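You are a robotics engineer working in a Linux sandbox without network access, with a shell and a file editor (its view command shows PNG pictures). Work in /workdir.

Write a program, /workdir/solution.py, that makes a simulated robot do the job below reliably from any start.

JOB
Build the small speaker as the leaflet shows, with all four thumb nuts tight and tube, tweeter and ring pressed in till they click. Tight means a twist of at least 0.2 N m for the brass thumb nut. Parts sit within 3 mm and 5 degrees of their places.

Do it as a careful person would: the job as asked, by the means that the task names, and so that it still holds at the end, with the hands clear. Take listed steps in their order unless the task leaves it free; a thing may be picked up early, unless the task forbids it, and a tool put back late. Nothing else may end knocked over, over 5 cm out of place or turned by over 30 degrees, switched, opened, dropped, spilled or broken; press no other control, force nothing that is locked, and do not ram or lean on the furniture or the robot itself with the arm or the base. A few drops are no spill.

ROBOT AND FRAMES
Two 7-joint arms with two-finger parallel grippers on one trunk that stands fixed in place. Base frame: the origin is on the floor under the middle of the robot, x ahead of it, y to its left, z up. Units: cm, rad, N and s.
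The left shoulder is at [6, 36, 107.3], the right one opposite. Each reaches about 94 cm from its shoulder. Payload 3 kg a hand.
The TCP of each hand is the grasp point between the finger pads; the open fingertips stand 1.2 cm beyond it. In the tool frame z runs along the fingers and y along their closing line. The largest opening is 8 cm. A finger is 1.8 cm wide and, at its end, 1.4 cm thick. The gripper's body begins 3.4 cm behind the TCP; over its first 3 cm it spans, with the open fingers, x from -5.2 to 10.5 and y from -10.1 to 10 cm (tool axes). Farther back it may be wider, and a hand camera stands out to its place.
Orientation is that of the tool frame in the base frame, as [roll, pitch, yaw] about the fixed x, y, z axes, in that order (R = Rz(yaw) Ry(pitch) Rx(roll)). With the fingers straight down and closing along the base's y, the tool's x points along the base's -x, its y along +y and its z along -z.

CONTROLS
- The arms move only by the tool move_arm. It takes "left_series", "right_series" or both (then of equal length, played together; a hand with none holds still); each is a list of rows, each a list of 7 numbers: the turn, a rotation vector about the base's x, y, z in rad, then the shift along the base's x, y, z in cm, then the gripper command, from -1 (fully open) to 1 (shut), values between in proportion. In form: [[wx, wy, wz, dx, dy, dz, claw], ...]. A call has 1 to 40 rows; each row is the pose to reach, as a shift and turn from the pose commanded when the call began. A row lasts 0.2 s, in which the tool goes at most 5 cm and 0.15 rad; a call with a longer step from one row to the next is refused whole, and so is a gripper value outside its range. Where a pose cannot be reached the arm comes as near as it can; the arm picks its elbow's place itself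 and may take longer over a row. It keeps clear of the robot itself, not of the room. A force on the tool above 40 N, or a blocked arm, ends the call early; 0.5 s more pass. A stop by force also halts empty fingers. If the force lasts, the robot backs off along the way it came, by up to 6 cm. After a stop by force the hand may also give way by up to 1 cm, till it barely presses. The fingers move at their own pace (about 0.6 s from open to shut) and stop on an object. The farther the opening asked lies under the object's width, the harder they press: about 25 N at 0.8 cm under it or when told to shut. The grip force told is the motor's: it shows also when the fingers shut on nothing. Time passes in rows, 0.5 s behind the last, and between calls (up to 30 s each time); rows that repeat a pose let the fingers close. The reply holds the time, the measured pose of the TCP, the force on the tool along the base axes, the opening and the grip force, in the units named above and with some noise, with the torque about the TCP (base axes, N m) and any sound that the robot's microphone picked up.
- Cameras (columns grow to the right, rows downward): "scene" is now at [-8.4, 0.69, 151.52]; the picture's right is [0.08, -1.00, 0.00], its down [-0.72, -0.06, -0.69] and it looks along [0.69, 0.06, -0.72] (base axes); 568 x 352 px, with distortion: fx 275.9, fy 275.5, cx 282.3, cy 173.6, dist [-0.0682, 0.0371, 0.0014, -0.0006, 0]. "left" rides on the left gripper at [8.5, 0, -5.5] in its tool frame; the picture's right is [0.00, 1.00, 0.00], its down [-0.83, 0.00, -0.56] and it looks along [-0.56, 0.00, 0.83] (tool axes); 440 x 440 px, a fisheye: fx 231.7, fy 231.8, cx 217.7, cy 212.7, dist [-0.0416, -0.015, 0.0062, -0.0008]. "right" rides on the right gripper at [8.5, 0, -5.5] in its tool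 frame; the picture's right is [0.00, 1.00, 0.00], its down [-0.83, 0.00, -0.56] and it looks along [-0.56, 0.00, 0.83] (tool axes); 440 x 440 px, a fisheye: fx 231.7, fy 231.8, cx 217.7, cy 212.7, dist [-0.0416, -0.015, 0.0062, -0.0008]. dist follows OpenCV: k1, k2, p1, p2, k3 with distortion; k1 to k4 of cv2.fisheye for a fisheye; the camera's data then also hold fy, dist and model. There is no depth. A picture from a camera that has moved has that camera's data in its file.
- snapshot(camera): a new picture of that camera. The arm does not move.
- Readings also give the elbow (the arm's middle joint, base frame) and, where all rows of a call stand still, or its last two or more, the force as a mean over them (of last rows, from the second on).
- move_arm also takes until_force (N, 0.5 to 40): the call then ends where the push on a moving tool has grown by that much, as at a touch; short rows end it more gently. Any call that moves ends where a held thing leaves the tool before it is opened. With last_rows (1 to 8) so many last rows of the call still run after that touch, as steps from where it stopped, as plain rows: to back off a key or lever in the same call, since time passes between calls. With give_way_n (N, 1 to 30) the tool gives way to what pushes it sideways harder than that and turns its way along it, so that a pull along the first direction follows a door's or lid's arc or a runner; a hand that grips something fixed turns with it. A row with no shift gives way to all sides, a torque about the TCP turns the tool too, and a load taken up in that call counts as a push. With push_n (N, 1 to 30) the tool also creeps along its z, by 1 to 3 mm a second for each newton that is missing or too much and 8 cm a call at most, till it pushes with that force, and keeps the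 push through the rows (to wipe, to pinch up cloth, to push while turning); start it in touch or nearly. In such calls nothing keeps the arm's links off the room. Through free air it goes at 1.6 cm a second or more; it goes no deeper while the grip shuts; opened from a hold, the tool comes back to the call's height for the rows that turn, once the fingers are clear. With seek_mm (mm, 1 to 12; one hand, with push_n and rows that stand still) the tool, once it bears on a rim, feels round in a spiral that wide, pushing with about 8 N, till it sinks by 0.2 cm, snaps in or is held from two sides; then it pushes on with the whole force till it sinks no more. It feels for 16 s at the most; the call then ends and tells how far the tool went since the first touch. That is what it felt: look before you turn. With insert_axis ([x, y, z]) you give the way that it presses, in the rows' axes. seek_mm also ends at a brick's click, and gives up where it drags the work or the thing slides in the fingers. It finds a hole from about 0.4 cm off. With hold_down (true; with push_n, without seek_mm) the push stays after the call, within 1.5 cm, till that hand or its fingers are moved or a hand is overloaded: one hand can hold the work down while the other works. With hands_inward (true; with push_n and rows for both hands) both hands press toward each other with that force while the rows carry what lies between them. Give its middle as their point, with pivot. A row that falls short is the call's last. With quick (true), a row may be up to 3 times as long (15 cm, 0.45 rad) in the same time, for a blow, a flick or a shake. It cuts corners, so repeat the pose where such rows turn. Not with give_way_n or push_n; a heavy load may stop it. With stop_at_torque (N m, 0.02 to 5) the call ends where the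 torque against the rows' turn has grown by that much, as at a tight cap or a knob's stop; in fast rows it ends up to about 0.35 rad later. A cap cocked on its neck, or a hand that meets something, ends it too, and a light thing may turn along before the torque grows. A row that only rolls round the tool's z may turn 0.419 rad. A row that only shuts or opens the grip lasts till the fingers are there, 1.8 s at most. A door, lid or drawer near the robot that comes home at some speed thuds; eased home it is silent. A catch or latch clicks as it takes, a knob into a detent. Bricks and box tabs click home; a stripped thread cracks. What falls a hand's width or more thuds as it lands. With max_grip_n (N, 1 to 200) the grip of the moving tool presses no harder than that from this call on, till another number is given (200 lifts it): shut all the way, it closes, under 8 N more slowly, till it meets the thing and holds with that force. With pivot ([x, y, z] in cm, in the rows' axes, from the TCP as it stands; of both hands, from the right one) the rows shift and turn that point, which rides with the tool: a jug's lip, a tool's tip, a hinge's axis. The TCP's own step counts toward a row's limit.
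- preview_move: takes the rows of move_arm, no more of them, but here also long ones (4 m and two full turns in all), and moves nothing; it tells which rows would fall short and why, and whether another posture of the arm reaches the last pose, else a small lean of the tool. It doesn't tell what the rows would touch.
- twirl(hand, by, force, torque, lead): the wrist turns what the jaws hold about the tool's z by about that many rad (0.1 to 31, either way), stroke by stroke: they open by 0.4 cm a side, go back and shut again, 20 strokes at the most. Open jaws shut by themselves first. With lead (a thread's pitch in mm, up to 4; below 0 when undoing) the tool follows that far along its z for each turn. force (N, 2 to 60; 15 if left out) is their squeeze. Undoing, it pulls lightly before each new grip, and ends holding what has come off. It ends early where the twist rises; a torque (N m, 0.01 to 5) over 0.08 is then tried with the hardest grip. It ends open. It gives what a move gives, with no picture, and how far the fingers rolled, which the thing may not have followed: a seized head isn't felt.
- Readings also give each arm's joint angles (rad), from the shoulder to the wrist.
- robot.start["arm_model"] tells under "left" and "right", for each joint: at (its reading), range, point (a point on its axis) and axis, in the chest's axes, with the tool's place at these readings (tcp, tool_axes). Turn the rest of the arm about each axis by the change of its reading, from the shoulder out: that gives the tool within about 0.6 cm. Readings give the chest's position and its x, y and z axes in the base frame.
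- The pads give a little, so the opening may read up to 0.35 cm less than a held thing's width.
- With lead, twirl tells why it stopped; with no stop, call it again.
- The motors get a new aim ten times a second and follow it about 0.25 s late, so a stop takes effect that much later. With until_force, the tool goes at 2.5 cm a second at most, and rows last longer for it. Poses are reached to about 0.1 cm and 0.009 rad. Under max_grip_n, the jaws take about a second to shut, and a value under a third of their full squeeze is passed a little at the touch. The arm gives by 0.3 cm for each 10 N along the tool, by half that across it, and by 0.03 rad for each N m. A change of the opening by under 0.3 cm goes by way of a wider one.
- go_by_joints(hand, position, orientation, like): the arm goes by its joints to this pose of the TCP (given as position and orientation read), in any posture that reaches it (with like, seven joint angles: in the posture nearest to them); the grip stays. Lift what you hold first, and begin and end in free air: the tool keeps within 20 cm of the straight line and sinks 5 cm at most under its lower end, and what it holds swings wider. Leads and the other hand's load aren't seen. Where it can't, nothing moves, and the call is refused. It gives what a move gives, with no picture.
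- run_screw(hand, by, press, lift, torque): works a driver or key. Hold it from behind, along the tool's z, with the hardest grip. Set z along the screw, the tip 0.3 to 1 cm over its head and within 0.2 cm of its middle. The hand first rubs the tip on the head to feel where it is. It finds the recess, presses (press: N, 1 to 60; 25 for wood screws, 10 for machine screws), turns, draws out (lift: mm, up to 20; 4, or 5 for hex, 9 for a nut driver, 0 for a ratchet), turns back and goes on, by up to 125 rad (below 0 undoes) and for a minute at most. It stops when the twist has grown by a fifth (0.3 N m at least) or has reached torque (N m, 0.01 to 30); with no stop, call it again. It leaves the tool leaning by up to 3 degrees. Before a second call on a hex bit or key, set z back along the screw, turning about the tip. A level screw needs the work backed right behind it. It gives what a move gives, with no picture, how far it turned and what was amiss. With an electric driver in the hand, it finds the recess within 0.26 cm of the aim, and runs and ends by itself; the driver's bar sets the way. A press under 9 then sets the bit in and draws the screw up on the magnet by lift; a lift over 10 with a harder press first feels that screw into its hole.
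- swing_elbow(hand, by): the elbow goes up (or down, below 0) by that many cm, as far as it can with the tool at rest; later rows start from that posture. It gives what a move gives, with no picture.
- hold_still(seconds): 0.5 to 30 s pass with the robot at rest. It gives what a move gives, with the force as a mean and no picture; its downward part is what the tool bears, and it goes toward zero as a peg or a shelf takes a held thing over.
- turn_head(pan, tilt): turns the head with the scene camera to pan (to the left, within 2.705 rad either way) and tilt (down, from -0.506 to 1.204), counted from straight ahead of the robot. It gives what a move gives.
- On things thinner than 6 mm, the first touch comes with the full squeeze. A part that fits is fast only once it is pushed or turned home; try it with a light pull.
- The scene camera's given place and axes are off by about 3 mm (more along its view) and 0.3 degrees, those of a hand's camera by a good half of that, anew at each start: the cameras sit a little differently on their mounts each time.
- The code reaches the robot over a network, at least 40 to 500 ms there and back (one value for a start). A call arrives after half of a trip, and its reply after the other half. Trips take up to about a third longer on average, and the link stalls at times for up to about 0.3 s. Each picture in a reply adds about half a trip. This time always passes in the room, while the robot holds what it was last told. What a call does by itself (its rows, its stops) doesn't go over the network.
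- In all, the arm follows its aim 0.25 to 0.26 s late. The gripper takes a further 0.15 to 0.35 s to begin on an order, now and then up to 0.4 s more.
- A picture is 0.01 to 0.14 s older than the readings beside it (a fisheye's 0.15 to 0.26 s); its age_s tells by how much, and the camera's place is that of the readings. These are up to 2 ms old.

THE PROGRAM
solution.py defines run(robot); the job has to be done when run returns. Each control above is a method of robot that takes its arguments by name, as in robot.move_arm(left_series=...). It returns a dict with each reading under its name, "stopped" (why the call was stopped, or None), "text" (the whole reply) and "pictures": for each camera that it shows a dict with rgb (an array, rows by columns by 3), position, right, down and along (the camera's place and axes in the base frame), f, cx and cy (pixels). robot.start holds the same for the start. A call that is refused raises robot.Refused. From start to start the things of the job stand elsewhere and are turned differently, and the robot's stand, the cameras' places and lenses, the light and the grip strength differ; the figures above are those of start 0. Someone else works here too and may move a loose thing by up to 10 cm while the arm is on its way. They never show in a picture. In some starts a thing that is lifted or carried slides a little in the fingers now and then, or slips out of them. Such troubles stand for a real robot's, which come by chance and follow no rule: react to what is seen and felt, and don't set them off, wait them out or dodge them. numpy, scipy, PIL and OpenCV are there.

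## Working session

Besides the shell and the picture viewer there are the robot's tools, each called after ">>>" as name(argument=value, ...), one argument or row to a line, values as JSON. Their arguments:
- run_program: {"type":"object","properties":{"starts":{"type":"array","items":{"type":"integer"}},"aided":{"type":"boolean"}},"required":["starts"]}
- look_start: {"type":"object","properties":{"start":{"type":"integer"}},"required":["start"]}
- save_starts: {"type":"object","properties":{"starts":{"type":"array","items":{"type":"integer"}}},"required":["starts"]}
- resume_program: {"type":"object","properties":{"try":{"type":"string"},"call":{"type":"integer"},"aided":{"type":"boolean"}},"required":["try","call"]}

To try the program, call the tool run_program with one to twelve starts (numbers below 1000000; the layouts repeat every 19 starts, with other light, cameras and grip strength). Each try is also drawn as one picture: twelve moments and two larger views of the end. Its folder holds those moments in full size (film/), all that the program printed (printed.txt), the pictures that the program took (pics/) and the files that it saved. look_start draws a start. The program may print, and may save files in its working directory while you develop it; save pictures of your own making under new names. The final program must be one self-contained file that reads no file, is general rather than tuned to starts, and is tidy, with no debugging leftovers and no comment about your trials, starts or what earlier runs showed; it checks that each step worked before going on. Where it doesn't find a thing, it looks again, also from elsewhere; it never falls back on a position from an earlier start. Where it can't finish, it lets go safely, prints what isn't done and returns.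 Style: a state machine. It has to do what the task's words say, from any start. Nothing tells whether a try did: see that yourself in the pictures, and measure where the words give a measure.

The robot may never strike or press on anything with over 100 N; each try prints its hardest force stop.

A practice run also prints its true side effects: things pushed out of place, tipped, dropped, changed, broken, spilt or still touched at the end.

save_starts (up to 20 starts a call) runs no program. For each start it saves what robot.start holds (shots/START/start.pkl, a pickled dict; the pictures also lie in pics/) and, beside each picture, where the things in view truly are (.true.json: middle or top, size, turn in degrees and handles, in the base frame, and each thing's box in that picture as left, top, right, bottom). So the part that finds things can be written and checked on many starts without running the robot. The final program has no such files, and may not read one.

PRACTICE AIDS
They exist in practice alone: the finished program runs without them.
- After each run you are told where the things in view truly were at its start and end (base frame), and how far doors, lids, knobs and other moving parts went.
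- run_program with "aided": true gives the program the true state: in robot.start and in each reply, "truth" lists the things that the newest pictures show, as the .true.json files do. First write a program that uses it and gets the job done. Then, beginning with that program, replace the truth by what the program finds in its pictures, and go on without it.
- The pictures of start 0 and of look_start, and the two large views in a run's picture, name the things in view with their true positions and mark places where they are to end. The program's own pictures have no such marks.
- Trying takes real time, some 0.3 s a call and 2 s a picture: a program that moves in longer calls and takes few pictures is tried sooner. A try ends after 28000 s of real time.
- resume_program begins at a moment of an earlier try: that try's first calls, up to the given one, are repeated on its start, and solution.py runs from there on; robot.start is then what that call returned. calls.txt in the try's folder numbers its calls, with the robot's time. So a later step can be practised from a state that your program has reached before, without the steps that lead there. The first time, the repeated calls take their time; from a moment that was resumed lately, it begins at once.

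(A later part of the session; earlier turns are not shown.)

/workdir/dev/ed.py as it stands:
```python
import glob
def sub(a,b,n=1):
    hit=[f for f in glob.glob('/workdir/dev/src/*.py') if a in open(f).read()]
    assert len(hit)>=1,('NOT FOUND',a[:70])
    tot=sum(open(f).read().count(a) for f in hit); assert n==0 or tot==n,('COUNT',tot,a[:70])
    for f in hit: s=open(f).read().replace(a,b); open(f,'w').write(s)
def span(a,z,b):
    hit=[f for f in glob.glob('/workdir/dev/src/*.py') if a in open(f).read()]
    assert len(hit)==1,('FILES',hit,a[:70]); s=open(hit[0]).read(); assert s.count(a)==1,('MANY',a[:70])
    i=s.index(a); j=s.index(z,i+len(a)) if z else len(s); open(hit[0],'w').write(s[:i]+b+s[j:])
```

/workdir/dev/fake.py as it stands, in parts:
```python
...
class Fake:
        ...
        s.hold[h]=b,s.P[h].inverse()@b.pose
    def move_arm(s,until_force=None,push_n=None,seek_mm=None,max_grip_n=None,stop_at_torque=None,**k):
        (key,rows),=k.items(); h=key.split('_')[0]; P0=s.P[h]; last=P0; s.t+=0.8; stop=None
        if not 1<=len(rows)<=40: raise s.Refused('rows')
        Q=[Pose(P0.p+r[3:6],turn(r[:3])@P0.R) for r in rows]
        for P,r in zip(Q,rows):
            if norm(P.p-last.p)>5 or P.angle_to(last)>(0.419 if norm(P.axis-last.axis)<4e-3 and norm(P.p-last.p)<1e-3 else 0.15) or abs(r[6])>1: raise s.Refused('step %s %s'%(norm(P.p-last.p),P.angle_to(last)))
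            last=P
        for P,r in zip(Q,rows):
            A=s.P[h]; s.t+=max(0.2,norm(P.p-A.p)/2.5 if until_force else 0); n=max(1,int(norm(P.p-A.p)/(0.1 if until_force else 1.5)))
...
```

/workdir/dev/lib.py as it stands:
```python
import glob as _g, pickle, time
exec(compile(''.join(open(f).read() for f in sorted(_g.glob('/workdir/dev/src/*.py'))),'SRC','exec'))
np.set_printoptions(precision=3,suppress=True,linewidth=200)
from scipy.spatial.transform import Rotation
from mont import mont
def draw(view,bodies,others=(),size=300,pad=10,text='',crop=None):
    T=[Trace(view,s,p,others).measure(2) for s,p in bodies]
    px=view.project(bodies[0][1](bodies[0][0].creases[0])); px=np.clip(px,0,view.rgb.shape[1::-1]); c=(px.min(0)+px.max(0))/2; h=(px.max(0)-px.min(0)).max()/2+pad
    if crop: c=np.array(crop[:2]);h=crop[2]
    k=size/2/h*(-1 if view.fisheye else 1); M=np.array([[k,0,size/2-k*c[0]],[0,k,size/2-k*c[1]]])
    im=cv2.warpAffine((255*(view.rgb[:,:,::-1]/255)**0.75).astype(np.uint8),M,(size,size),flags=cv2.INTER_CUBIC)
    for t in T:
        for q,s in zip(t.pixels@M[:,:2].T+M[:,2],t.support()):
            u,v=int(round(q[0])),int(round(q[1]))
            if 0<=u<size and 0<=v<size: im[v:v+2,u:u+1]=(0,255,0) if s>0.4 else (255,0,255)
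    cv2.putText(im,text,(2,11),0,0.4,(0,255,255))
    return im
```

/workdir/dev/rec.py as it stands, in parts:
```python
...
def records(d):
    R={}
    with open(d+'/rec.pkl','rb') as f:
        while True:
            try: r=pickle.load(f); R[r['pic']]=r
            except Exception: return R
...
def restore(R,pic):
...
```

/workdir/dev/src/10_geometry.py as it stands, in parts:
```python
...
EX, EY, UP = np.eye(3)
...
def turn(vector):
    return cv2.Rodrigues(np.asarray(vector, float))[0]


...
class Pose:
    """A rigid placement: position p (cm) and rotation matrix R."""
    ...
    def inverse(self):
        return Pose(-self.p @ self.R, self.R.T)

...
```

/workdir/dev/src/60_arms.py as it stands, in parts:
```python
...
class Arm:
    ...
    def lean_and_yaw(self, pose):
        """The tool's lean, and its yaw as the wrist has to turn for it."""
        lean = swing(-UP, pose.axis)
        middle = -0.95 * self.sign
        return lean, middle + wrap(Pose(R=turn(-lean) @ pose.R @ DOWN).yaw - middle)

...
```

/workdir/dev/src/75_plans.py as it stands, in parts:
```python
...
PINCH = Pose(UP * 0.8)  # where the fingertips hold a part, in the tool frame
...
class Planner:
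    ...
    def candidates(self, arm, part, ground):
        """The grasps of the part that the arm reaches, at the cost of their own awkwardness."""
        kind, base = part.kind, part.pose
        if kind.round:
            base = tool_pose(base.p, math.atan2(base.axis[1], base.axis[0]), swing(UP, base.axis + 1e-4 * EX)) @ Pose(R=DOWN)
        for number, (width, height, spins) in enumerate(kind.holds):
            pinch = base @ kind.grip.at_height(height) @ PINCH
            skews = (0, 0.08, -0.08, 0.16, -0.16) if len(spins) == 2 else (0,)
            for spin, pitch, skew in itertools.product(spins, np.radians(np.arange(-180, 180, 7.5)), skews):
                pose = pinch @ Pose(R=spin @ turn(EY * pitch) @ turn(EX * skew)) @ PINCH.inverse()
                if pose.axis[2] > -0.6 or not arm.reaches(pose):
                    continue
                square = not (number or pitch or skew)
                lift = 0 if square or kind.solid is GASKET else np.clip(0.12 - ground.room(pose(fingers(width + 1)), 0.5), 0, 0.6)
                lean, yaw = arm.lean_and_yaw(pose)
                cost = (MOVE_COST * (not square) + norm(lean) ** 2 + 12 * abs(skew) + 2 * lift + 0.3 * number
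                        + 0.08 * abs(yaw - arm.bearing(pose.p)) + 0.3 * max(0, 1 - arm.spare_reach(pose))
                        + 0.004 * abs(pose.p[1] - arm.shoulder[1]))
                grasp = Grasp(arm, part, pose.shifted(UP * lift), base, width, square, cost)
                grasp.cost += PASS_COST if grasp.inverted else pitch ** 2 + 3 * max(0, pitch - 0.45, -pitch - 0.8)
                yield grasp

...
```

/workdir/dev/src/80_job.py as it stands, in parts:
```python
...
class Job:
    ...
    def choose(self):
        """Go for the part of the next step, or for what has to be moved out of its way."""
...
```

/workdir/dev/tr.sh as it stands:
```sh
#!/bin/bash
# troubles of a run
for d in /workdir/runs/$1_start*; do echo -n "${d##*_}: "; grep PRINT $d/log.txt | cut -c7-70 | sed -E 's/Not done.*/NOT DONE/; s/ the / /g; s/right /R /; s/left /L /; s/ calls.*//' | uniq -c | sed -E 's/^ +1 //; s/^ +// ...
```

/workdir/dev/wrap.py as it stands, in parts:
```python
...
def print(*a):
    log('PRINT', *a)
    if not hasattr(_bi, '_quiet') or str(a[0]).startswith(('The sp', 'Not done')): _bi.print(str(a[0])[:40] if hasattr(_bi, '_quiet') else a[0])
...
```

>>> run_program(
  starts=[57,42,46,49,52,53,56,47,50,58,51,44],
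  aided=true,
)

```text
start 57: the program ran to its end; ended at 1158 s after 552 calls; force stops 0; side effects: none; picture: runs/031_start57/film.png
truly, at the start (base frame, cm): open speaker cabinet middle [76.5, 7.3, 79.3], turned -90.0 degrees; crossover board middle [66.1, 37.7, 74.7], turned 79.0 degrees; speaker baffle middle [59.0, 7.3, 74.9], turned -90.0 degrees; damping pad middle [73.0, 48.5, 74.7], turned -139.0 degrees; fibre gasket middle [77.5, 39.8, 74.6], turned -90.0 degrees; small woofer middle [78.0, 28.8, 76.0], turned -87.0 degrees; damping pad middle [64.1, -17.7, 75.0], turned -7.0 degrees; fibre gasket middle [77.5, -25.2, 74.6], turned -90.0 degrees; small woofer middle [78.0, -14.2, 76.0], turned -93.0 degrees; brass thumb nut middle [64.9, 27.2, 74.5], turned -178.0 degrees; brass thumb nut middle [56.0, 27.2, 74.5], turned 44.0 degrees; brass thumb nut middle [67.8, -32.1, 73.7], turned 35.0 degrees; brass thumb nut middle [50.5, -12.2, 73.9], turned 152.0 degrees; dome tweeter middle [58.0, -33.8, 74.8], turned -24.0 degrees; waveguide ring middle [74.6, -32.0, 74.2], turned 2.0 degrees; bass tube middle [87.1, 35.3, 76.0], turned -168.0 degrees
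truly, at the end (base frame, cm): open speaker cabinet middle [72.0, 0.3, 79.3], turned -89.0 degrees; crossover board middle [71.9, 0.4, 76.3], turned 91.0 degrees; speaker baffle middle [72.0, 0.3, 82.2], turned -89.0 degrees; fibre gasket middle [71.9, 8.7, 82.8], turned -89.0 degrees; small woofer middle [71.8, 8.7, 81.8], turned -89.0 degrees; fibre gasket middle [72.1, -8.3, 82.8], turned -89.0 degrees; small woofer middle [72.1, -8.2, 81.8], turned -89.0 degrees; brass thumb nut middle [75.9, 8.9, 84.6], turned -142.0 degrees; brass thumb nut middle [67.7, 8.8, 84.6], turned 108.0 degrees; brass thumb nut middle [76.2, -8.1, 84.6], turned -94.0 degrees; brass thumb nut middle [68.0, -8.2, 84.6], turned -18.0 degrees; dome tweeter middle [74.4, 0.3, 83.0], turned -53.0 degrees; waveguide ring middle [74.4, 0.3, 84.3], turned 76.0 degrees; bass tube middle [69.1, 0.2, 81.4], turned -161.0 degrees
The speaker is built.

start 42: the program ran to its end; ended at 1289 s after 624 calls; force stops 0; side effects: none; picture: runs/031_start42/film.png
truly, at the start (base frame, cm): open speaker cabinet middle [76.5, 2.3, 79.3], turned -90.0 degrees; crossover board middle [65.2, 42.9, 74.4], turned 159.0 degrees; speaker baffle middle [59.0, 2.3, 74.9], turned -90.0 degrees; damping pad middle [63.6, 30.4, 75.0], turned -29.0 degrees; fibre gasket middle [77.5, 34.8, 74.6], turned -90.0 degrees; small woofer middle [76.1, 25.1, 76.0], turned 95.0 degrees; damping pad middle [65.0, -19.2, 75.0], turned -86.0 degrees; fibre gasket middle [77.5, -30.2, 74.6], turned -90.0 degrees; small woofer middle [78.0, -19.2, 76.0], turned -93.0 degrees; brass thumb nut middle [50.0, 24.4, 73.7], turned 82.0 degrees; brass thumb nut middle [52.1, 44.5, 73.7], turned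 7.0 degrees; brass thumb nut middle [50.1, -16.8, 74.2], turned 82.0 degrees; brass thumb nut middle [55.6, -39.8, 73.7], turned -51.0 degrees; dome tweeter middle [62.6, -27.0, 75.6], turned -107.0 degrees; waveguide ring middle [63.4, -36.5, 74.3], turned 18.0 degrees; bass tube middle [52.5, 35.0, 76.0], turned -78.0 degrees
truly, at the end (base frame, cm): open speaker cabinet middle [71.5, 1.1, 79.3], turned -89.0 degrees; crossover board middle [71.5, 1.1, 76.3], turned 91.0 degrees; speaker baffle middle [71.5, 1.2, 82.2], turned -89.0 degrees; fibre gasket middle [71.4, 9.7, 82.8], turned -89.0 degrees; small woofer middle [71.5, 9.7, 81.8], turned 91.0 degrees; fibre gasket middle [71.6, -7.4, 82.8], turned -89.0 degrees; small woofer middle [71.6, -7.4, 81.8], turned -90.0 degrees; brass thumb nut middle [75.5, 9.7, 84.6], turned 172.0 degrees; brass thumb nut middle [67.3, 9.6, 84.6], turned 100.0 degrees; brass thumb nut middle [75.7, -7.3, 84.6], turned 105.0 degrees; brass thumb nut middle [67.5, -7.4, 84.6], turned -144.0 degrees; dome tweeter middle [73.9, 1.2, 83.0], turned -115.0 degrees; waveguide ring middle [73.9, 1.2, 84.3], turned -45.0 degrees; bass tube middle [68.6, 1.2, 81.4], turned 173.0 degrees
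The speaker is built.

start 46: the program ran to its end; ended at 1182 s after 531 calls; force stops 0; side effects: none; picture: runs/031_start46/film.png
truly, at the start (base frame, cm): open speaker cabinet middle [77.7, -2.3, 79.3], turned -90.0 degrees; crossover board middle [66.0, 36.4, 74.6], turned -93.0 degrees; speaker baffle middle [60.2, -2.5, 74.9], turned -90.0 degrees; damping pad middle [73.9, 38.9, 74.7], turned 16.0 degrees; fibre gasket middle [78.4, 30.2, 74.6], turned -90.0 degrees; small woofer middle [79.0, 19.2, 76.0], turned -87.0 degrees; damping pad middle [55.6, -22.1, 75.0], turned -88.0 degrees; fibre gasket middle [78.9, -34.8, 74.6], turned -90.0 degrees; small woofer middle [65.6, -24.7, 76.0], turned 96.0 degrees; brass thumb nut middle [65.2, 21.9, 74.5], turned -127.0 degrees; brass thumb nut middle [53.8, 26.8, 74.5], turned 9.0 degrees; brass thumb nut middle [49.1, -46.5, 73.7], turned 43.0 degrees; brass thumb nut middle [82.9, -43.5, 73.7], turned -6.0 degrees; dome tweeter middle [68.5, -44.4, 74.8], turned 160.0 degrees; waveguide ring middle [64.9, -32.7, 74.4], turned 132.0 degrees; bass tube middle [54.4, 33.5, 76.0], turned -126.0 degrees
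truly, at the end (base frame, cm): open speaker cabinet middle [74.5, -3.5, 79.3], turned -90.0 degrees; crossover board middle [74.5, -3.5, 76.3], turned -90.0 degrees; speaker baffle middle [74.6, -3.5, 82.2], turned -90.0 degrees; fibre gasket middle [74.5, 5.0, 82.8], turned 90.0 degrees; small woofer middle [74.5, 5.0, 81.8], turned -90.0 degrees; fibre gasket middle [74.6, -12.0, 82.8], turned -90.0 degrees; small woofer middle [74.6, -12.0, 81.8], turned 90.0 degrees; brass thumb nut middle [78.6, 5.0, 84.6], turned -67.0 degrees; brass thumb nut middle [70.4, 4.9, 84.6], turned 114.0 degrees; brass thumb nut middle [70.5, -12.1, 84.6], turned -93.0 degrees; brass thumb nut middle [78.7, -12.0, 84.6], turned -123.0 degrees; dome tweeter middle [77.0, -3.4, 83.0], turned 157.0 degrees; waveguide ring middle [77.0, -3.4, 84.3], turned 127.0 degrees; bass tube middle [71.7, -3.5, 81.4], turned -134.0 degrees
The speaker is built.

start 49: the program ran to its end; ended at 1234 s after 578 calls; force stops 0; side effects: none; picture: runs/031_start49/film.png
truly, at the start (base frame, cm): open speaker cabinet middle [71.5, -7.7, 79.3], turned -90.0 degrees; crossover board middle [55.5, 30.5, 74.7], turned 145.0 degrees; speaker baffle middle [54.0, -7.7, 74.9], turned -90.0 degrees; damping pad middle [58.6, 17.1, 75.0], turned -170.0 degrees; fibre gasket middle [72.5, 24.8, 74.6], turned -90.0 degrees; small woofer middle [74.9, 15.6, 76.0], turned -118.0 degrees; damping pad middle [60.0, -29.2, 75.0], turned -86.0 degrees; fibre gasket middle [72.5, -40.2, 74.6], turned -90.0 degrees; small woofer middle [69.5, -30.3, 76.0], turned -5.0 degrees; brass thumb nut middle [66.3, 35.2, 73.7], turned -128.0 degrees; brass thumb nut middle [51.9, 21.1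, 74.5], turned 73.0 degrees; brass thumb nut middle [45.4, -25.4, 73.9], turned 173.0 degrees; brass thumb nut middle [49.0, -36.8, 74.5], turned -10.0 degrees; dome tweeter middle [46.3, -49.1, 74.8], turned -5.0 degrees; waveguide ring middle [58.3, -44.0, 74.4], turned 140.0 degrees; bass tube middle [47.1, 27.9, 76.0], turned -94.0 degrees
truly, at the end (base frame, cm): open speaker cabinet middle [69.6, -10.1, 79.3], turned -88.0 degrees; crossover board middle [69.6, -10.1, 76.3], turned 91.0 degrees; speaker baffle middle [69.5, -10.0, 82.2], turned -88.0 degrees; fibre gasket middle [69.3, -1.6, 82.8], turned -88.0 degrees; small woofer middle [69.3, -1.6, 81.8], turned -88.0 degrees; fibre gasket middle [69.7, -18.5, 82.8], turned -88.0 degrees; small woofer middle [69.8, -18.5, 81.8], turned -88.0 degrees; brass thumb nut middle [65.3, -1.7, 84.6], turned -25.0 degrees; brass thumb nut middle [73.4, -1.4, 84.6], turned 133.0 degrees; brass thumb nut middle [73.9, -18.4, 84.6], turned -27.0 degrees; brass thumb nut middle [65.7, -18.7, 84.6], turned 165.0 degrees; dome tweeter middle [71.9, -9.9, 83.0], turned 24.0 degrees; waveguide ring middle [71.9, -9.9, 84.3], turned 152.0 degrees; bass tube middle [66.6, -10.1, 81.4], turned -77.0 degrees
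The speaker is built.

start 52: the program ran to its end; ended at 1353 s after 644 calls; force stops 0; side effects: none; picture: runs/031_start52/film.png
truly, at the start (base frame, cm): open speaker cabinet middle [71.5, 2.3, 79.3], turned -90.0 degrees; crossover board middle [72.2, 44.9, 73.9], turned -55.0 degrees; speaker baffle middle [54.0, 2.3, 74.9], turned -90.0 degrees; damping pad middle [62.3, 25.5, 75.0], turned -47.0 degrees; fibre gasket middle [72.5, 34.8, 74.6], turned -90.0 degrees; small woofer middle [73.0, 23.8, 76.0], turned -87.0 degrees; damping pad middle [58.1, -40.6, 74.2], turned 10.0 degrees; fibre gasket middle [72.5, -30.2, 74.6], turned -90.0 degrees; small woofer middle [75.0, -19.0, 76.0], turned -65.0 degrees; brass thumb nut middle [45.6, 25.9, 74.1], turned 141.0 degrees; brass thumb nut middle [61.2, 39.5, 74.5], turned -41.0 degrees; brass thumb nut middle [56.6, -16.1, 74.5], turned 110.0 degrees; brass thumb nut middle [51.5, -37.9, 73.7], turned 34.0 degrees; dome tweeter middle [73.7, -38.3, 74.8], turned 151.0 degrees; waveguide ring middle [63.2, -28.7, 74.4], turned 3.0 degrees; bass tube middle [54.4, 44.8, 74.6], turned -9.0 degrees
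truly, at the end (base frame, cm): open speaker cabinet middle [65.9, 2.5, 79.3], turned -91.0 degrees; crossover board middle [65.9, 2.5, 76.3], turned -91.0 degrees; speaker baffle middle [66.0, 2.4, 82.2], turned -91.0 degrees; fibre gasket middle [66.0, 10.9, 82.8], turned 89.0 degrees; small woofer middle [66.1, 10.9, 81.8], turned -91.0 degrees; fibre gasket middle [65.8, -6.1, 82.8], turned 89.0 degrees; small woofer middle [65.8, -6.1, 81.8], turned -91.0 degrees; brass thumb nut middle [70.2, 10.9, 84.6], turned 172.0 degrees; brass thumb nut middle [62.0, 11.0, 84.6], turned -3.0 degrees; brass thumb nut middle [69.8, -6.1, 84.6], turned -125.0 degrees; brass thumb nut middle [61.6, -5.9, 84.6], turned -53.0 degrees; dome tweeter middle [68.4, 2.3, 83.0], turned 146.0 degrees; waveguide ring middle [68.4, 2.3, 84.3], turned 14.0 degrees; bass tube middle [63.1, 2.4, 81.4], turned -78.0 degrees
The speaker is built.

start 53: the program ran to its end; ended at 703 s after 299 calls; force stops 0; side effects: none; picture: runs/031_start53/film.png
truly, at the start (base frame, cm): open speaker cabinet middle [81.5, 7.3, 79.3], turned -90.0 degrees; crossover board middle [59.7, 46.0, 74.6], turned 15.0 degrees; speaker baffle middle [64.0, 7.3, 74.9], turned -90.0 degrees; damping pad middle [72.9, 49.0, 74.2], turned 178.0 degrees; fibre gasket middle [82.5, 39.8, 74.6], turned -90.0 degrees; small woofer middle [83.0, 28.8, 76.0], turned -87.0 degrees; damping pad middle [70.0, -14.2, 75.0], turned -86.0 degrees; fibre gasket middle [82.5, -25.2, 74.6], turned -90.0 degrees; small woofer middle [83.0, -14.2, 76.0], turned -93.0 degrees; brass thumb nut middle [73.4, 39.1, 74.5], turned -162.0 degrees; brass thumb nut middle [65.6, 31.1, 74.5], turned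 83.0 degrees; brass thumb nut middle [55.7, -18.3, 74.1], turned -38.0 degrees; brass thumb nut middle [67.1, -20.6, 74.5], turned -121.0 degrees; dome tweeter middle [65.5, -35.5, 74.8], turned 48.0 degrees; waveguide ring middle [70.2, -26.8, 74.4], turned 155.0 degrees; bass tube middle [70.7, 30.1, 76.0], turned 63.0 degrees
truly, at the end (base frame, cm): open speaker cabinet middle [75.7, 4.2, 79.3], turned -90.0 degrees; crossover board middle [75.7, 4.1, 76.3], turned 90.0 degrees; speaker baffle middle [75.7, 4.1, 82.2], turned -90.0 degrees; fibre gasket middle [75.7, 12.6, 82.8], turned -90.0 degrees; small woofer middle [78.7, 24.1, 76.0], turned -89.0 degrees; fibre gasket middle [75.6, -4.4, 82.8], turned -90.0 degrees; small woofer middle [83.0, -14.2, 76.0], turned -93.0 degrees; brass thumb nut middle [73.4, 39.1, 74.5], turned -162.0 degrees; brass thumb nut middle [65.6, 31.1, 74.5], turned 83.0 degrees; brass thumb nut middle [55.7, -18.3, 74.1], turned -38.0 degrees; brass thumb nut middle [67.1, -20.6, 74.5], turned -121.0 degrees; dome tweeter middle [65.5, -35.5, 74.8], turned 48.0 degrees; waveguide ring middle [70.2, -26.8, 74.4], turned 155.0 degrees; bass tube middle [70.7, 30.1, 76.0], turned 63.0 degrees
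Not done: left woofer, right woofer, rig

start 56: the program ran to its end; ended at 1149 s after 551 calls; force stops 0; side effects: none; picture: runs/031_start56/film.png
truly, at the start (base frame, cm): open speaker cabinet middle [76.5, -2.7, 79.3], turned -90.0 degrees; crossover board middle [66.7, 28.3, 74.7], turned -141.0 degrees; speaker baffle middle [59.0, -2.7, 74.9], turned -90.0 degrees; damping pad middle [62.7, 17.7, 75.0], turned -6.0 degrees; fibre gasket middle [77.5, 29.8, 74.6], turned -90.0 degrees; small woofer middle [76.1, 18.4, 76.0], turned 97.0 degrees; damping pad middle [64.2, -43.4, 74.7], turned 68.0 degrees; fibre gasket middle [77.5, -35.2, 74.6], turned -90.0 degrees; small woofer middle [82.9, -26.1, 76.0], turned -113.0 degrees; brass thumb nut middle [53.3, 18.6, 74.5], turned 153.0 degrees; brass thumb nut middle [56.0, 23.0, 74.5], turned 180.0 degrees; brass thumb nut middle [53.2, -24.2, 74.5], turned -157.0 degrees; brass thumb nut middle [52.7, -44.6, 73.7], turned -152.0 degrees; dome tweeter middle [60.5, -31.1, 75.6], turned -89.0 degrees; waveguide ring middle [60.1, -23.3, 74.4], turned -107.0 degrees; bass tube middle [55.4, 33.6, 76.0], turned -65.0 degrees
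truly, at the end (base frame, cm): open speaker cabinet middle [72.3, -11.2, 79.3], turned -88.0 degrees; speaker baffle middle [72.3, -11.1, 82.2], turned -88.0 degrees; fibre gasket middle [72.0, -2.6, 82.8], turned -88.0 degrees; small woofer middle [72.1, -2.6, 81.8], turned 92.0 degrees; fibre gasket middle [72.7, -19.6, 82.8], turned -88.0 degrees; small woofer middle [72.6, -19.6, 81.8], turned -88.0 degrees; brass thumb nut middle [76.1, -2.5, 84.6], turned 82.0 degrees; brass thumb nut middle [67.9, -2.8, 84.6], turned -164.0 degrees; brass thumb nut middle [76.7, -19.5, 84.6], turned 18.0 degrees; brass thumb nut middle [68.5, -19.8, 84.6], turned 114.0 degrees; dome tweeter middle [74.7, -11.0, 83.0], turned -103.0 degrees; waveguide ring middle [74.7, -11.0, 84.3], turned -106.0 degrees; bass tube middle [69.4, -11.2, 81.4], turned -44.0 degrees
The speaker is built.

start 47: the program ran to its end; ended at 1113 s after 481 calls; force stops 0; side effects: none; picture: runs/031_start47/film.png
truly, at the start (base frame, cm): open speaker cabinet middle [71.5, -7.7, 79.3], turned -90.0 degrees; crossover board middle [57.9, 22.9, 74.7], turned 95.0 degrees; speaker baffle middle [54.0, -7.7, 74.9], turned -90.0 degrees; damping pad middle [48.5, 11.6, 75.0], turned 159.0 degrees; fibre gasket middle [72.5, 24.8, 74.6], turned -90.0 degrees; small woofer middle [82.3, 22.8, 76.0], turned 179.0 degrees; damping pad middle [61.8, -27.6, 75.0], turned 19.0 degrees; fibre gasket middle [72.5, -40.2, 74.6], turned -90.0 degrees; small woofer middle [76.7, -31.0, 76.0], turned -109.0 degrees; brass thumb nut middle [63.7, 34.6, 73.7], turned 30.0 degrees; brass thumb nut middle [52.8, 34.7, 73.7], turned 131.0 degrees; brass thumb nut middle [59.2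, -39.4, 74.5], turned 80.0 degrees; brass thumb nut middle [48.0, -31.4, 74.5], turned 149.0 degrees; dome tweeter middle [63.4, -49.6, 74.8], turned 15.0 degrees; waveguide ring middle [47.8, -42.0, 74.4], turned -84.0 degrees; bass tube middle [60.8, 12.6, 76.0], turned 147.0 degrees
truly, at the end (base frame, cm): open speaker cabinet middle [67.6, -6.9, 79.3], turned -90.0 degrees; crossover board middle [67.6, -6.9, 76.3], turned 90.0 degrees; speaker baffle middle [67.7, -6.9, 82.2], turned -90.0 degrees; fibre gasket middle [67.6, 1.6, 82.8], turned -90.0 degrees; small woofer middle [67.7, 1.6, 81.8], turned -90.0 degrees; fibre gasket middle [67.5, -15.4, 82.8], turned -90.0 degrees; small woofer middle [67.5, -15.4, 81.8], turned -90.0 degrees; brass thumb nut middle [71.8, 1.6, 84.6], turned 147.0 degrees; brass thumb nut middle [63.6, 1.6, 84.6], turned 102.0 degrees; brass thumb nut middle [63.5, -15.4, 84.6], turned -92.0 degrees; brass thumb nut middle [71.7, -15.4, 84.6], turned 16.0 degrees; dome tweeter middle [70.1, -6.9, 83.0], turned 38.0 degrees; waveguide ring middle [70.1, -6.9, 84.3], turned -63.0 degrees; bass tube middle [64.8, -6.9, 81.4], turned -150.0 degrees
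The speaker is built.

start 50: the program ran to its end; ended at 1379 s after 628 calls; force stops 0; side effects: none; picture: runs/031_start50/film.png
truly, at the start (base frame, cm): open speaker cabinet middle [81.5, 2.3, 79.3], turned -90.0 degrees; crossover board middle [69.0, 37.5, 74.7], turned -70.0 degrees; speaker baffle middle [64.0, 2.3, 74.9], turned -90.0 degrees; damping pad middle [69.2, 22.6, 75.0], turned 67.0 degrees; fibre gasket middle [82.5, 34.8, 74.6], turned -90.0 degrees; small woofer middle [83.0, 23.8, 76.0], turned -87.0 degrees; damping pad middle [75.6, -16.4, 75.0], turned -89.0 degrees; fibre gasket middle [82.5, -30.2, 74.6], turned -90.0 degrees; small woofer middle [86.3, -20.7, 76.0], turned -2.0 degrees; brass thumb nut middle [60.3, 36.5, 74.5], turned -66.0 degrees; brass thumb nut middle [57.4, 44.2, 73.7], turned 50.0 degrees; brass thumb nut middle [62.3, -22.3, 74.5], turned 77.0 degrees; brass thumb nut middle [55.8, -26.5, 74.1], turned -55.0 degrees; dome tweeter middle [63.2, -39.0, 74.8], turned 132.0 degrees; waveguide ring middle [70.5, -40.9, 73.6], turned -86.0 degrees; bass tube middle [78.0, 44.7, 75.2], turned -164.0 degrees
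truly, at the end (base frame, cm): open speaker cabinet middle [76.4, -3.5, 79.3], turned -92.0 degrees; crossover board middle [76.5, -3.5, 76.3], turned -92.0 degrees; speaker baffle middle [76.4, -3.4, 82.2], turned -92.0 degrees; fibre gasket middle [76.8, 5.1, 82.8], turned -92.0 degrees; small woofer middle [76.8, 5.1, 81.8], turned -92.0 degrees; fibre gasket middle [76.0, -11.9, 82.8], turned -92.0 degrees; small woofer middle [76.1, -11.9, 81.8], turned 88.0 degrees; brass thumb nut middle [80.9, 4.8, 84.6], turned 11.0 degrees; brass thumb nut middle [72.7, 5.2, 84.6], turned 49.0 degrees; brass thumb nut middle [72.0, -11.8, 84.6], turned -109.0 degrees; brass thumb nut middle [80.2, -12.2, 84.6], turned 119.0 degrees; dome tweeter middle [78.8, -3.5, 83.0], turned 133.0 degrees; waveguide ring middle [78.8, -3.5, 84.3], turned -160.0 degrees; bass tube middle [73.5, -3.3, 81.4], turned -172.0 degrees
The speaker is built.

start 58: the program ran to its end; ended at 1350 s after 619 calls; force stops 0; side effects: none; picture: runs/031_start58/film.png
truly, at the start (base frame, cm): open speaker cabinet middle [81.5, -7.7, 79.3], turned -90.0 degrees; crossover board middle [59.9, 33.4, 74.4], turned -29.0 degrees; speaker baffle middle [64.0, -7.7, 74.9], turned -90.0 degrees; damping pad middle [72.2, 23.6, 75.0], turned -90.0 degrees; fibre gasket middle [82.5, 24.8, 74.6], turned -90.0 degrees; small woofer middle [86.5, 14.7, 76.0], turned -106.0 degrees; damping pad middle [71.7, -29.1, 75.0], turned -139.0 degrees; fibre gasket middle [82.5, -40.2, 74.6], turned -90.0 degrees; small woofer middle [86.5, -30.5, 76.0], turned 75.0 degrees; brass thumb nut middle [54.9, -0.6, 73.7], turned -7.0 degrees; brass thumb nut middle [74.2, 31.7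, 74.2], turned 6.0 degrees; brass thumb nut middle [73.9, -50.3, 73.7], turned 54.0 degrees; brass thumb nut middle [58.2, -44.5, 74.5], turned 67.0 degrees; dome tweeter middle [61.1, -51.0, 74.8], turned -14.0 degrees; waveguide ring middle [72.8, -39.3, 74.4], turned -91.0 degrees; bass tube middle [86.0, 34.1, 75.2], turned -87.0 degrees
truly, at the end (base frame, cm): open speaker cabinet middle [77.0, -14.2, 79.3], turned -89.0 degrees; speaker baffle middle [77.0, -14.2, 82.2], turned -89.0 degrees; fibre gasket middle [76.9, -5.6, 82.8], turned -89.0 degrees; small woofer middle [76.9, -5.7, 81.8], turned -89.0 degrees; small woofer middle [77.0, -22.7, 81.8], turned 91.0 degrees; brass thumb nut middle [81.0, -5.7, 84.6], turned 171.0 degrees; brass thumb nut middle [72.8, -5.8, 84.6], turned -165.0 degrees; brass thumb nut middle [73.0, -22.8, 84.6], turned -74.0 degrees; brass thumb nut middle [81.2, -22.7, 84.6], turned -92.0 degrees; dome tweeter middle [79.4, -14.2, 83.0], turned 7.0 degrees; waveguide ring middle [79.4, -14.2, 84.3], turned -143.0 degrees; bass tube middle [74.1, -14.3, 81.4], turned -129.0 degrees
truly, parts that move: seventh cooler louvre turns from 0 (shut) to 35 (open) degrees: 0 at the start, 0 to 0 on the way, 0 at the end
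The speaker is built.

start 51: the program ran to its end; ended at 1331 s after 597 calls; force stops 0; side effects: none; picture: runs/031_start51/film.png
truly, at the start (base frame, cm): open speaker cabinet middle [76.5, 2.3, 79.3], turned -90.0 degrees; crossover board middle [60.3, 31.5, 74.7], turned -75.0 degrees; speaker baffle middle [59.0, 2.3, 74.9], turned -90.0 degrees; damping pad middle [62.8, 22.8, 75.0], turned 143.0 degrees; fibre gasket middle [77.5, 34.8, 74.6], turned -90.0 degrees; small woofer middle [81.1, 24.1, 76.0], turned 99.0 degrees; damping pad middle [53.9, -38.7, 74.7], turned 32.0 degrees; fibre gasket middle [77.5, -30.2, 74.6], turned -90.0 degrees; small woofer middle [78.0, -19.2, 76.0], turned -93.0 degrees; brass thumb nut middle [71.5, 28.0, 74.5], turned 2.0 degrees; brass thumb nut middle [62.1, 41.3, 74.0], turned 8.0 degrees; brass thumb nut middle [83.8, -38.9, 73.7], turned 0.0 degrees; brass thumb nut middle [88.9, -26.7, 74.2], turned 97.0 degrees; dome tweeter middle [65.5, -37.9, 75.1], turned -68.0 degrees; waveguide ring middle [65.5, -24.2, 74.4], turned -35.0 degrees; bass tube middle [54.2, 43.9, 75.2], turned 162.0 degrees
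truly, at the end (base frame, cm): open speaker cabinet middle [71.3, 4.0, 79.3], turned -89.0 degrees; crossover board middle [71.3, 4.0, 76.3], turned -89.0 degrees; speaker baffle middle [71.3, 4.1, 82.2], turned -89.0 degrees; fibre gasket middle [71.2, 12.4, 82.8], turned -89.0 degrees; small woofer middle [71.2, 12.5, 81.8], turned 91.0 degrees; fibre gasket middle [71.4, -4.4, 82.8], turned -89.0 degrees; small woofer middle [71.4, -4.5, 81.8], turned -89.0 degrees; brass thumb nut middle [75.4, 12.5, 84.6], turned 114.0 degrees; brass thumb nut middle [67.2, 12.4, 84.6], turned 1.0 degrees; brass thumb nut middle [67.3, -4.6, 84.6], turned -85.0 degrees; brass thumb nut middle [75.5, -4.5, 84.6], turned -34.0 degrees; dome tweeter middle [73.7, 4.1, 83.0], turned 17.0 degrees; waveguide ring middle [73.7, 4.1, 84.3], turned -46.0 degrees; bass tube middle [68.4, 4.0, 81.4], turned 157.0 degrees
The speaker is built.

start 44: the program ran to its end; ended at 1604 s after 666 calls; force stops 0; side effects: none; picture: runs/031_start44/film.png
truly, at the start (base frame, cm): open speaker cabinet middle [81.5, -2.7, 79.3], turned -90.0 degrees; crossover board middle [60.9, 30.8, 74.7], turned -74.0 degrees; speaker baffle middle [64.0, -2.7, 74.9], turned -90.0 degrees; damping pad middle [65.5, 18.3, 75.0], turned 104.0 degrees; fibre gasket middle [82.5, 29.8, 74.6], turned -90.0 degrees; small woofer middle [83.0, 18.8, 76.0], turned -87.0 degrees; damping pad middle [60.4, -36.5, 75.0], turned -100.0 degrees; fibre gasket middle [82.5, -35.2, 74.6], turned -90.0 degrees; small woofer middle [83.0, -24.2, 76.0], turned -93.0 degrees; brass thumb nut middle [55.7, 22.4, 74.1], turned 97.0 degrees; brass thumb nut middle [60.5, 40.6, 73.7], turned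 -162.0 degrees; brass thumb nut middle [73.3, -23.4, 74.5], turned 89.0 degrees; brass thumb nut middle [60.2, -43.6, 73.7], turned 125.0 degrees; dome tweeter middle [86.8, -44.0, 74.8], turned -152.0 degrees; waveguide ring middle [69.4, -37.8, 74.4], turned 152.0 degrees; bass tube middle [81.9, 39.4, 75.2], turned -99.0 degrees
truly, at the end (base frame, cm): open speaker cabinet middle [76.4, -5.4, 79.3], turned -91.0 degrees; crossover board middle [76.4, -5.4, 76.3], turned -90.0 degrees; speaker baffle middle [76.5, -5.3, 82.2], turned -91.0 degrees; fibre gasket middle [76.6, 3.2, 82.8], turned -91.0 degrees; small woofer middle [76.5, 3.2, 81.8], turned -91.0 degrees; fibre gasket middle [76.3, -13.8, 82.8], turned -91.0 degrees; small woofer middle [76.3, -13.8, 81.8], turned -91.0 degrees; brass thumb nut middle [80.6, 3.1, 84.6], turned 172.0 degrees; brass thumb nut middle [72.4, 3.2, 84.6], turned -118.0 degrees; brass thumb nut middle [80.3, -13.9, 84.6], turned -149.0 degrees; brass thumb nut middle [72.1, -13.8, 84.6], turned 35.0 degrees; dome tweeter middle [78.9, -5.3, 83.0], turned 61.0 degrees; waveguide ring middle [78.9, -5.3, 84.3], turned 90.0 degrees; bass tube middle [73.6, -5.2, 81.4], turned -85.0 degrees
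The speaker is built.
```

```bash
cd /workdir; dev/tr.sh 031 | sed -E 's/: [a-z]+ slipped out of fingers/ SLIP/g; s/FORCED [a-z]+;/F:/g'
```

```text
start42: F:baffle SLIP;L gasket SLIP;F:L rear nut SLIP;F:tube SLIP;The speaker is built.;t 1289; slides 6 setdowns 4 nudges 1 seeks 3 thud thud snap snap snap 
start44: F:L gasket SLIP;F:R woofer SLIP;F:tube SLIP;F:tweeter SLIP;F:ring SLIP;The speaker is built.;t 1604; slides 13 setdowns 3 nudges 0 seeks 1 snap snap thud snap 
start46: F:L gasket SLIP;L gasket: fingers did not shut on gasket as planned;R front nut: nut is not where it was;F:ring SLIP;The speaker is built.;t 1182; slides 3 setdowns 1 nudges 1 seeks 2 snap snap snap 
start47: R pad: fingers did not shut on pad as planned;R pad: pad is not where it was;F:R rear nut SLIP;R rear nut: nut cannot be gripped as it lies;The speaker is built.;t 1113; slides 1 setdowns 0 nudges 0 seeks 0 snap snap snap 
start49: F:L pad SLIP;F:R gasket SLIP;L gasket: woofer is not where it was;F:L gasket SLIP;F:L front nut SLIP;The speaker is built.;t 1234; slides 4 setdowns 3 nudges 0 seeks 1 thud snap snap snap 
start50: R woofer SLIP;R front nut SLIP;F:ring SLIP;The speaker is built.;t 1379; slides 9 setdowns 3 nudges 1 seeks 0 thud snap snap thud snap 
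start51: R woofer: woofer is not where it was;F:tube SLIP;F:tweeter SLIP;The speaker is built.;t 1330; slides 5 setdowns 6 nudges 0 seeks 0 snap snap snap 
start52: F:R gasket SLIP;2 L gasket SLIP;F:tube SLIP;The speaker is built.;t 1353; slides 9 setdowns 3 nudges 0 seeks 2 snap snap snap 
start53: F:L woofer SLIP;10 L woofer: woofer cannot be gripped as it lies;NOT DONE;t 703; slides 4 setdowns 2 nudges 0 seeks 0 thud 
start56: F:baffle SLIP;F:L gasket SLIP;R woofer: part does not go down into its place;2 L rear nut SLIP;The speaker is built.;t 1149; slides 6 setdowns 0 nudges 0 seeks 2 thud snap snap snap 
start57: F:baffle SLIP;L woofer SLIP;tweeter SLIP;The speaker is built.;t 1158; slides 4 setdowns 3 nudges 0 seeks 2 thud snap snap snap 
start58: L pad: pad is not where it was;F:L pad SLIP;The speaker is built.;t 1349; slides 7 setdowns 6 nudges 0 seeks 1 snap snap snap 
```

```bash
cd /workdir/dev; cat > e.py <<'E'
from ed import *
sub("skews = (0, 0.08, -0.08, 0.16, -0.16) if len(spins) == 2 else (0,)","skews = np.arange(-4, 5) * 0.08 if len(spins) == 2 else [0]")
sub('''                pose = pinch @ Pose(R=spin @ turn(EY * pitch) @ turn(EX * skew)) @ PINCH.inverse()
''','''                deeper = max(0, width / 2 * abs(skew) - 0.46)
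                pose = pinch @ Pose(R=spin @ turn(EY * pitch)) @ Pose(UP * deeper, turn(EX * skew)) @ PINCH.inverse()
''')
E
python e.py; cat > t_plan.py <<'E'
from rec import *
import sys,time
R=records(sys.argv[1]); j=restore(R,int(sys.argv[2]) if sys.argv[2:] else max(R)); t=time.time()
print(j.choose().__name__, time.time()-t)
for g in j.waiting+[j.grasp]:
    if g: print(g.arm.side,g.part.kind.name,g.pose.p,np.round(np.append(*g.arm.lean_and_yaw(g.pose)),2),g.cost,g.shift,g.opening,[b.kind.name for b in g.blockers])
E
python t_plan.py ../runs/031_start53; for r in "031_start56" "026_start24"; do grep -B13 -m1 "does not go down" ../runs/$r/log.txt | sed -E 's/ +/ /g; s/\[ /[/g; s/move_ //; s/the force on the tool changed by as much as was asked.*/force/; s/until_force/uf/; s/-?0\. /0 /g' | cut -c1-260; grep -A22 -m1 "does not go down" ../runs/$r/log.txt | grep -E "load|cab|==" | cut -c1-150; echo; done
```

```text
locate 5.922048330307007
left woofer [78.642 24.124 78.42 ] [-0.    0.    0.    0.01] 4.645921841414593 [-0.515 -5.499 -0.   ] 6.6499999999999995 ['woofer']
right woofer [ 83.029 -14.451  77.912] [ 0.32 -0.02  0.   -0.06] 7.55501093245928 [0. 0. 0.] 7.6 []
== carry [right woofer] t435 cpu30
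 239 t437 r[9][0 0 0.44 -11.17 10.14 10.65 1. ] -> [71.78 -16.31 90.96] F[0.1 0.1 -2. ] T-0.02 gap5.79/20 j7 0.63 
 240 t439 r[5][0 0 0 -0.01 0.03 -2.46 1. ] uf=4 -> [71.72 -16.16 88.65] F[0.5 0.6 -1.9] T0.01 gap5.79/20 j7 0.65 
 241 pic 65 right
 load woofer [71.72 -16.14 84.11] yaw-179 tilt0.2 ERR [0.02 0.06 0.02] tilt 0 dyaw -1 held [-0.01 0.03 4.54] [0 0 -1.]
 cab True cabinet [71.49 -7.53 73.81] yaw2 tilt0.0 ERR [-0.11 -0.03 0.01] tilt 0 dyaw -0
 242 t440 r[2][0 0 0 0.05 0.02 -0.52 1. ] -> [71.74 -16.04 88.19] F[-0.5 0 -3. ] T0.02 gap5.79/20 j7 0.65 
== insert [right woofer] t440 cpu30
 243 t444 r[15][0 0 0 0 0 -4.3 1. ] uf=4 -> [71.75 -16.07 84.77] F[0.8 0.8 -2.7] T0.00 gap5.78/20 j7 0.67 STOP stopped in row 13 (right hand): force
 244 t445 r[4][0 0 0 0 0 -0.99 1. ] uf=4 -> [71.77 -15.97 84.62] F[0.2 -0.3 -2.6] T0.03 gap5.78/19 j7 0.67 STOP stopped in row 3 (right hand): force
 245 t446 r[3][0 0 0 0 0 -0.84 1. ] uf=4 -> [71.77 -15.97 84.61] F[0.1 -0.2 -3.3] T0.02 gap5.78/20 j7 0.67 STOP stopped in row 2 (right hand): force
 246 t451 r[2][0 0 0 -0.01 0.07 0 1. ] push_n=5 seek_mm=3 -> [71.86 -15.87 84.62] F[-1.1 -1.3 -0.5] T-0.02 gap5.78/20 j7 0.66 STOP stopped in row 2 (right hand): it sank and bears again, or is held from two sides; the commanded pose is now the measured one the
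 247 t452 r[3][0 0 0 0 0 -0.84 1. ] uf=4 -> [71.87 -15.88 84.63] F[-0.8 0.3 -1.5] T-0.02 gap5.78/20 j7 0.66 STOP stopped in row 2 (right hand): force
PRINT right woofer: the part does not go down into its place
== recover [right woofer] t452 cpu30
== carry [right woofer] t455 cpu30
      load woofer [ 71.7  -16.07  83.52] yaw-179 tilt0.5 ERR [-0.02  0.04  0.03] tilt 0 dyaw -1 held [-0.06  0.04  4.95] [ 0.01 -0.   -1.  ]
      cab True cabinet [71.6  -7.36 73.81] yaw2 tilt0.0 ERR [-0.    0.14  0.01] tilt 0 dyaw -0
== insert [right woofer] t460 cpu31
== check [right woofer] t465 cpu31
      cab True cabinet [71.57 -7.37 73.81] yaw2 tilt0.0 ERR [-0.03  0.13  0.01] tilt 0 dyaw -0
== choose [right woofer] t468 cpu31
== locate [right front nut] t468 cpu31

 205 t443 l[3][0 0 0 0.13 0.07 1.94 1. ] -> [81.56 28.2 77.63] F[0.2 0 -0.6] T-0.01 gap5.65/31 j7 0.24 
== carry [left gasket] t443 cpu64
 206 t446 l[11][0 0 0.01 -5.43 -25.44 9.88 1. ] -> [76.22 2.94 87.28] F[-0.5 0.4 -0.3] T0.00 gap5.66/31 j7 0.57 
 207 t447 l[2][0 0 0 -0.02 -0.02 -0.68 1. ] uf=4 -> [76.19 2.92 86.73] F[0.7 0.2 -0.3] T0.01 gap5.66/31 j7 0.58 
 208 pic 58 left
 load gasket [76.06 3. 86.01] yaw1 tilt1.1 ERR [0.06 0.1 0.03] tilt 3 dyaw -1 held [0.13 0.08 0.72] [0 -0.02 -1. ]
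 cab True cabinet [76.15 -5.78 73.87] yaw1 tilt0.0 ERR [0.15 0.12 0.07] tilt 0 dyaw 0
 209 t449 l[2][-0.02 0 0 -0.02 -0.13 -0.65 1. ] -> [76.14 2.72 86.11] F[0.1 -0.5 -0.3] T0.02 gap5.66/30 j7 0.57 
== insert [left gasket] t449 cpu65
 210 t451 l[10][0 0 0 -0.01 -0.01 -3. 1. ] uf=4 -> [76.12 2.63 85.51] F[-0.4 0.6 0.1] T-0.04 gap5.66/31 j7 0.57 STOP stopped in row 4 (left hand): force
 211 t452 l[8][0 0 0 -0.01 -0.01 -2.4 1. ] uf=4 -> [76.09 2.64 85.46] F[-0.3 -0.6 -0.2] T-0.01 gap5.66/31 j7 0.57 STOP stopped in row 2 (left hand): force
 212 t471 l[2][0 0 0 0.03 0 0.01 1. ] push_n=5 seek_mm=3 -> [75.97 2.66 83.91] F[-3. 5.2 7.4] T-0.08 gap5.66/31 j7 0.58 the left tool went since the first touch: [-0.16, -0.01, -0.05]
 213 t472 l[3][-0.02 0 0 0 0 -0.79 1. ] uf=4 -> [75.97 2.66 83.92] F[-1.3 3.9 1.8] T0.00 gap5.66/31 j7 0.57 STOP stopped in row 3 (left hand): force
PRINT left gasket: the part does not go down into its place
== recover [left gasket] t472 cpu65
== carry [left gasket] t475 cpu65
      load gasket [75.92  2.65 85.74] yaw1 tilt0.3 ERR [ 0.02  0.15 -0.04] tilt 1 dyaw -1 held [0.13 0.09 0.72] [-0.   -0.02 -1.  ]
      cab True cabinet [76.03 -5.69 73.87] yaw2 tilt0.0 ERR [0.13 0.11 0.07] tilt 0 dyaw -0
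== insert [left gasket] t480 cpu65
== recover [left gasket] t502 cpu65
== carry [left gasket] t506 cpu65
```

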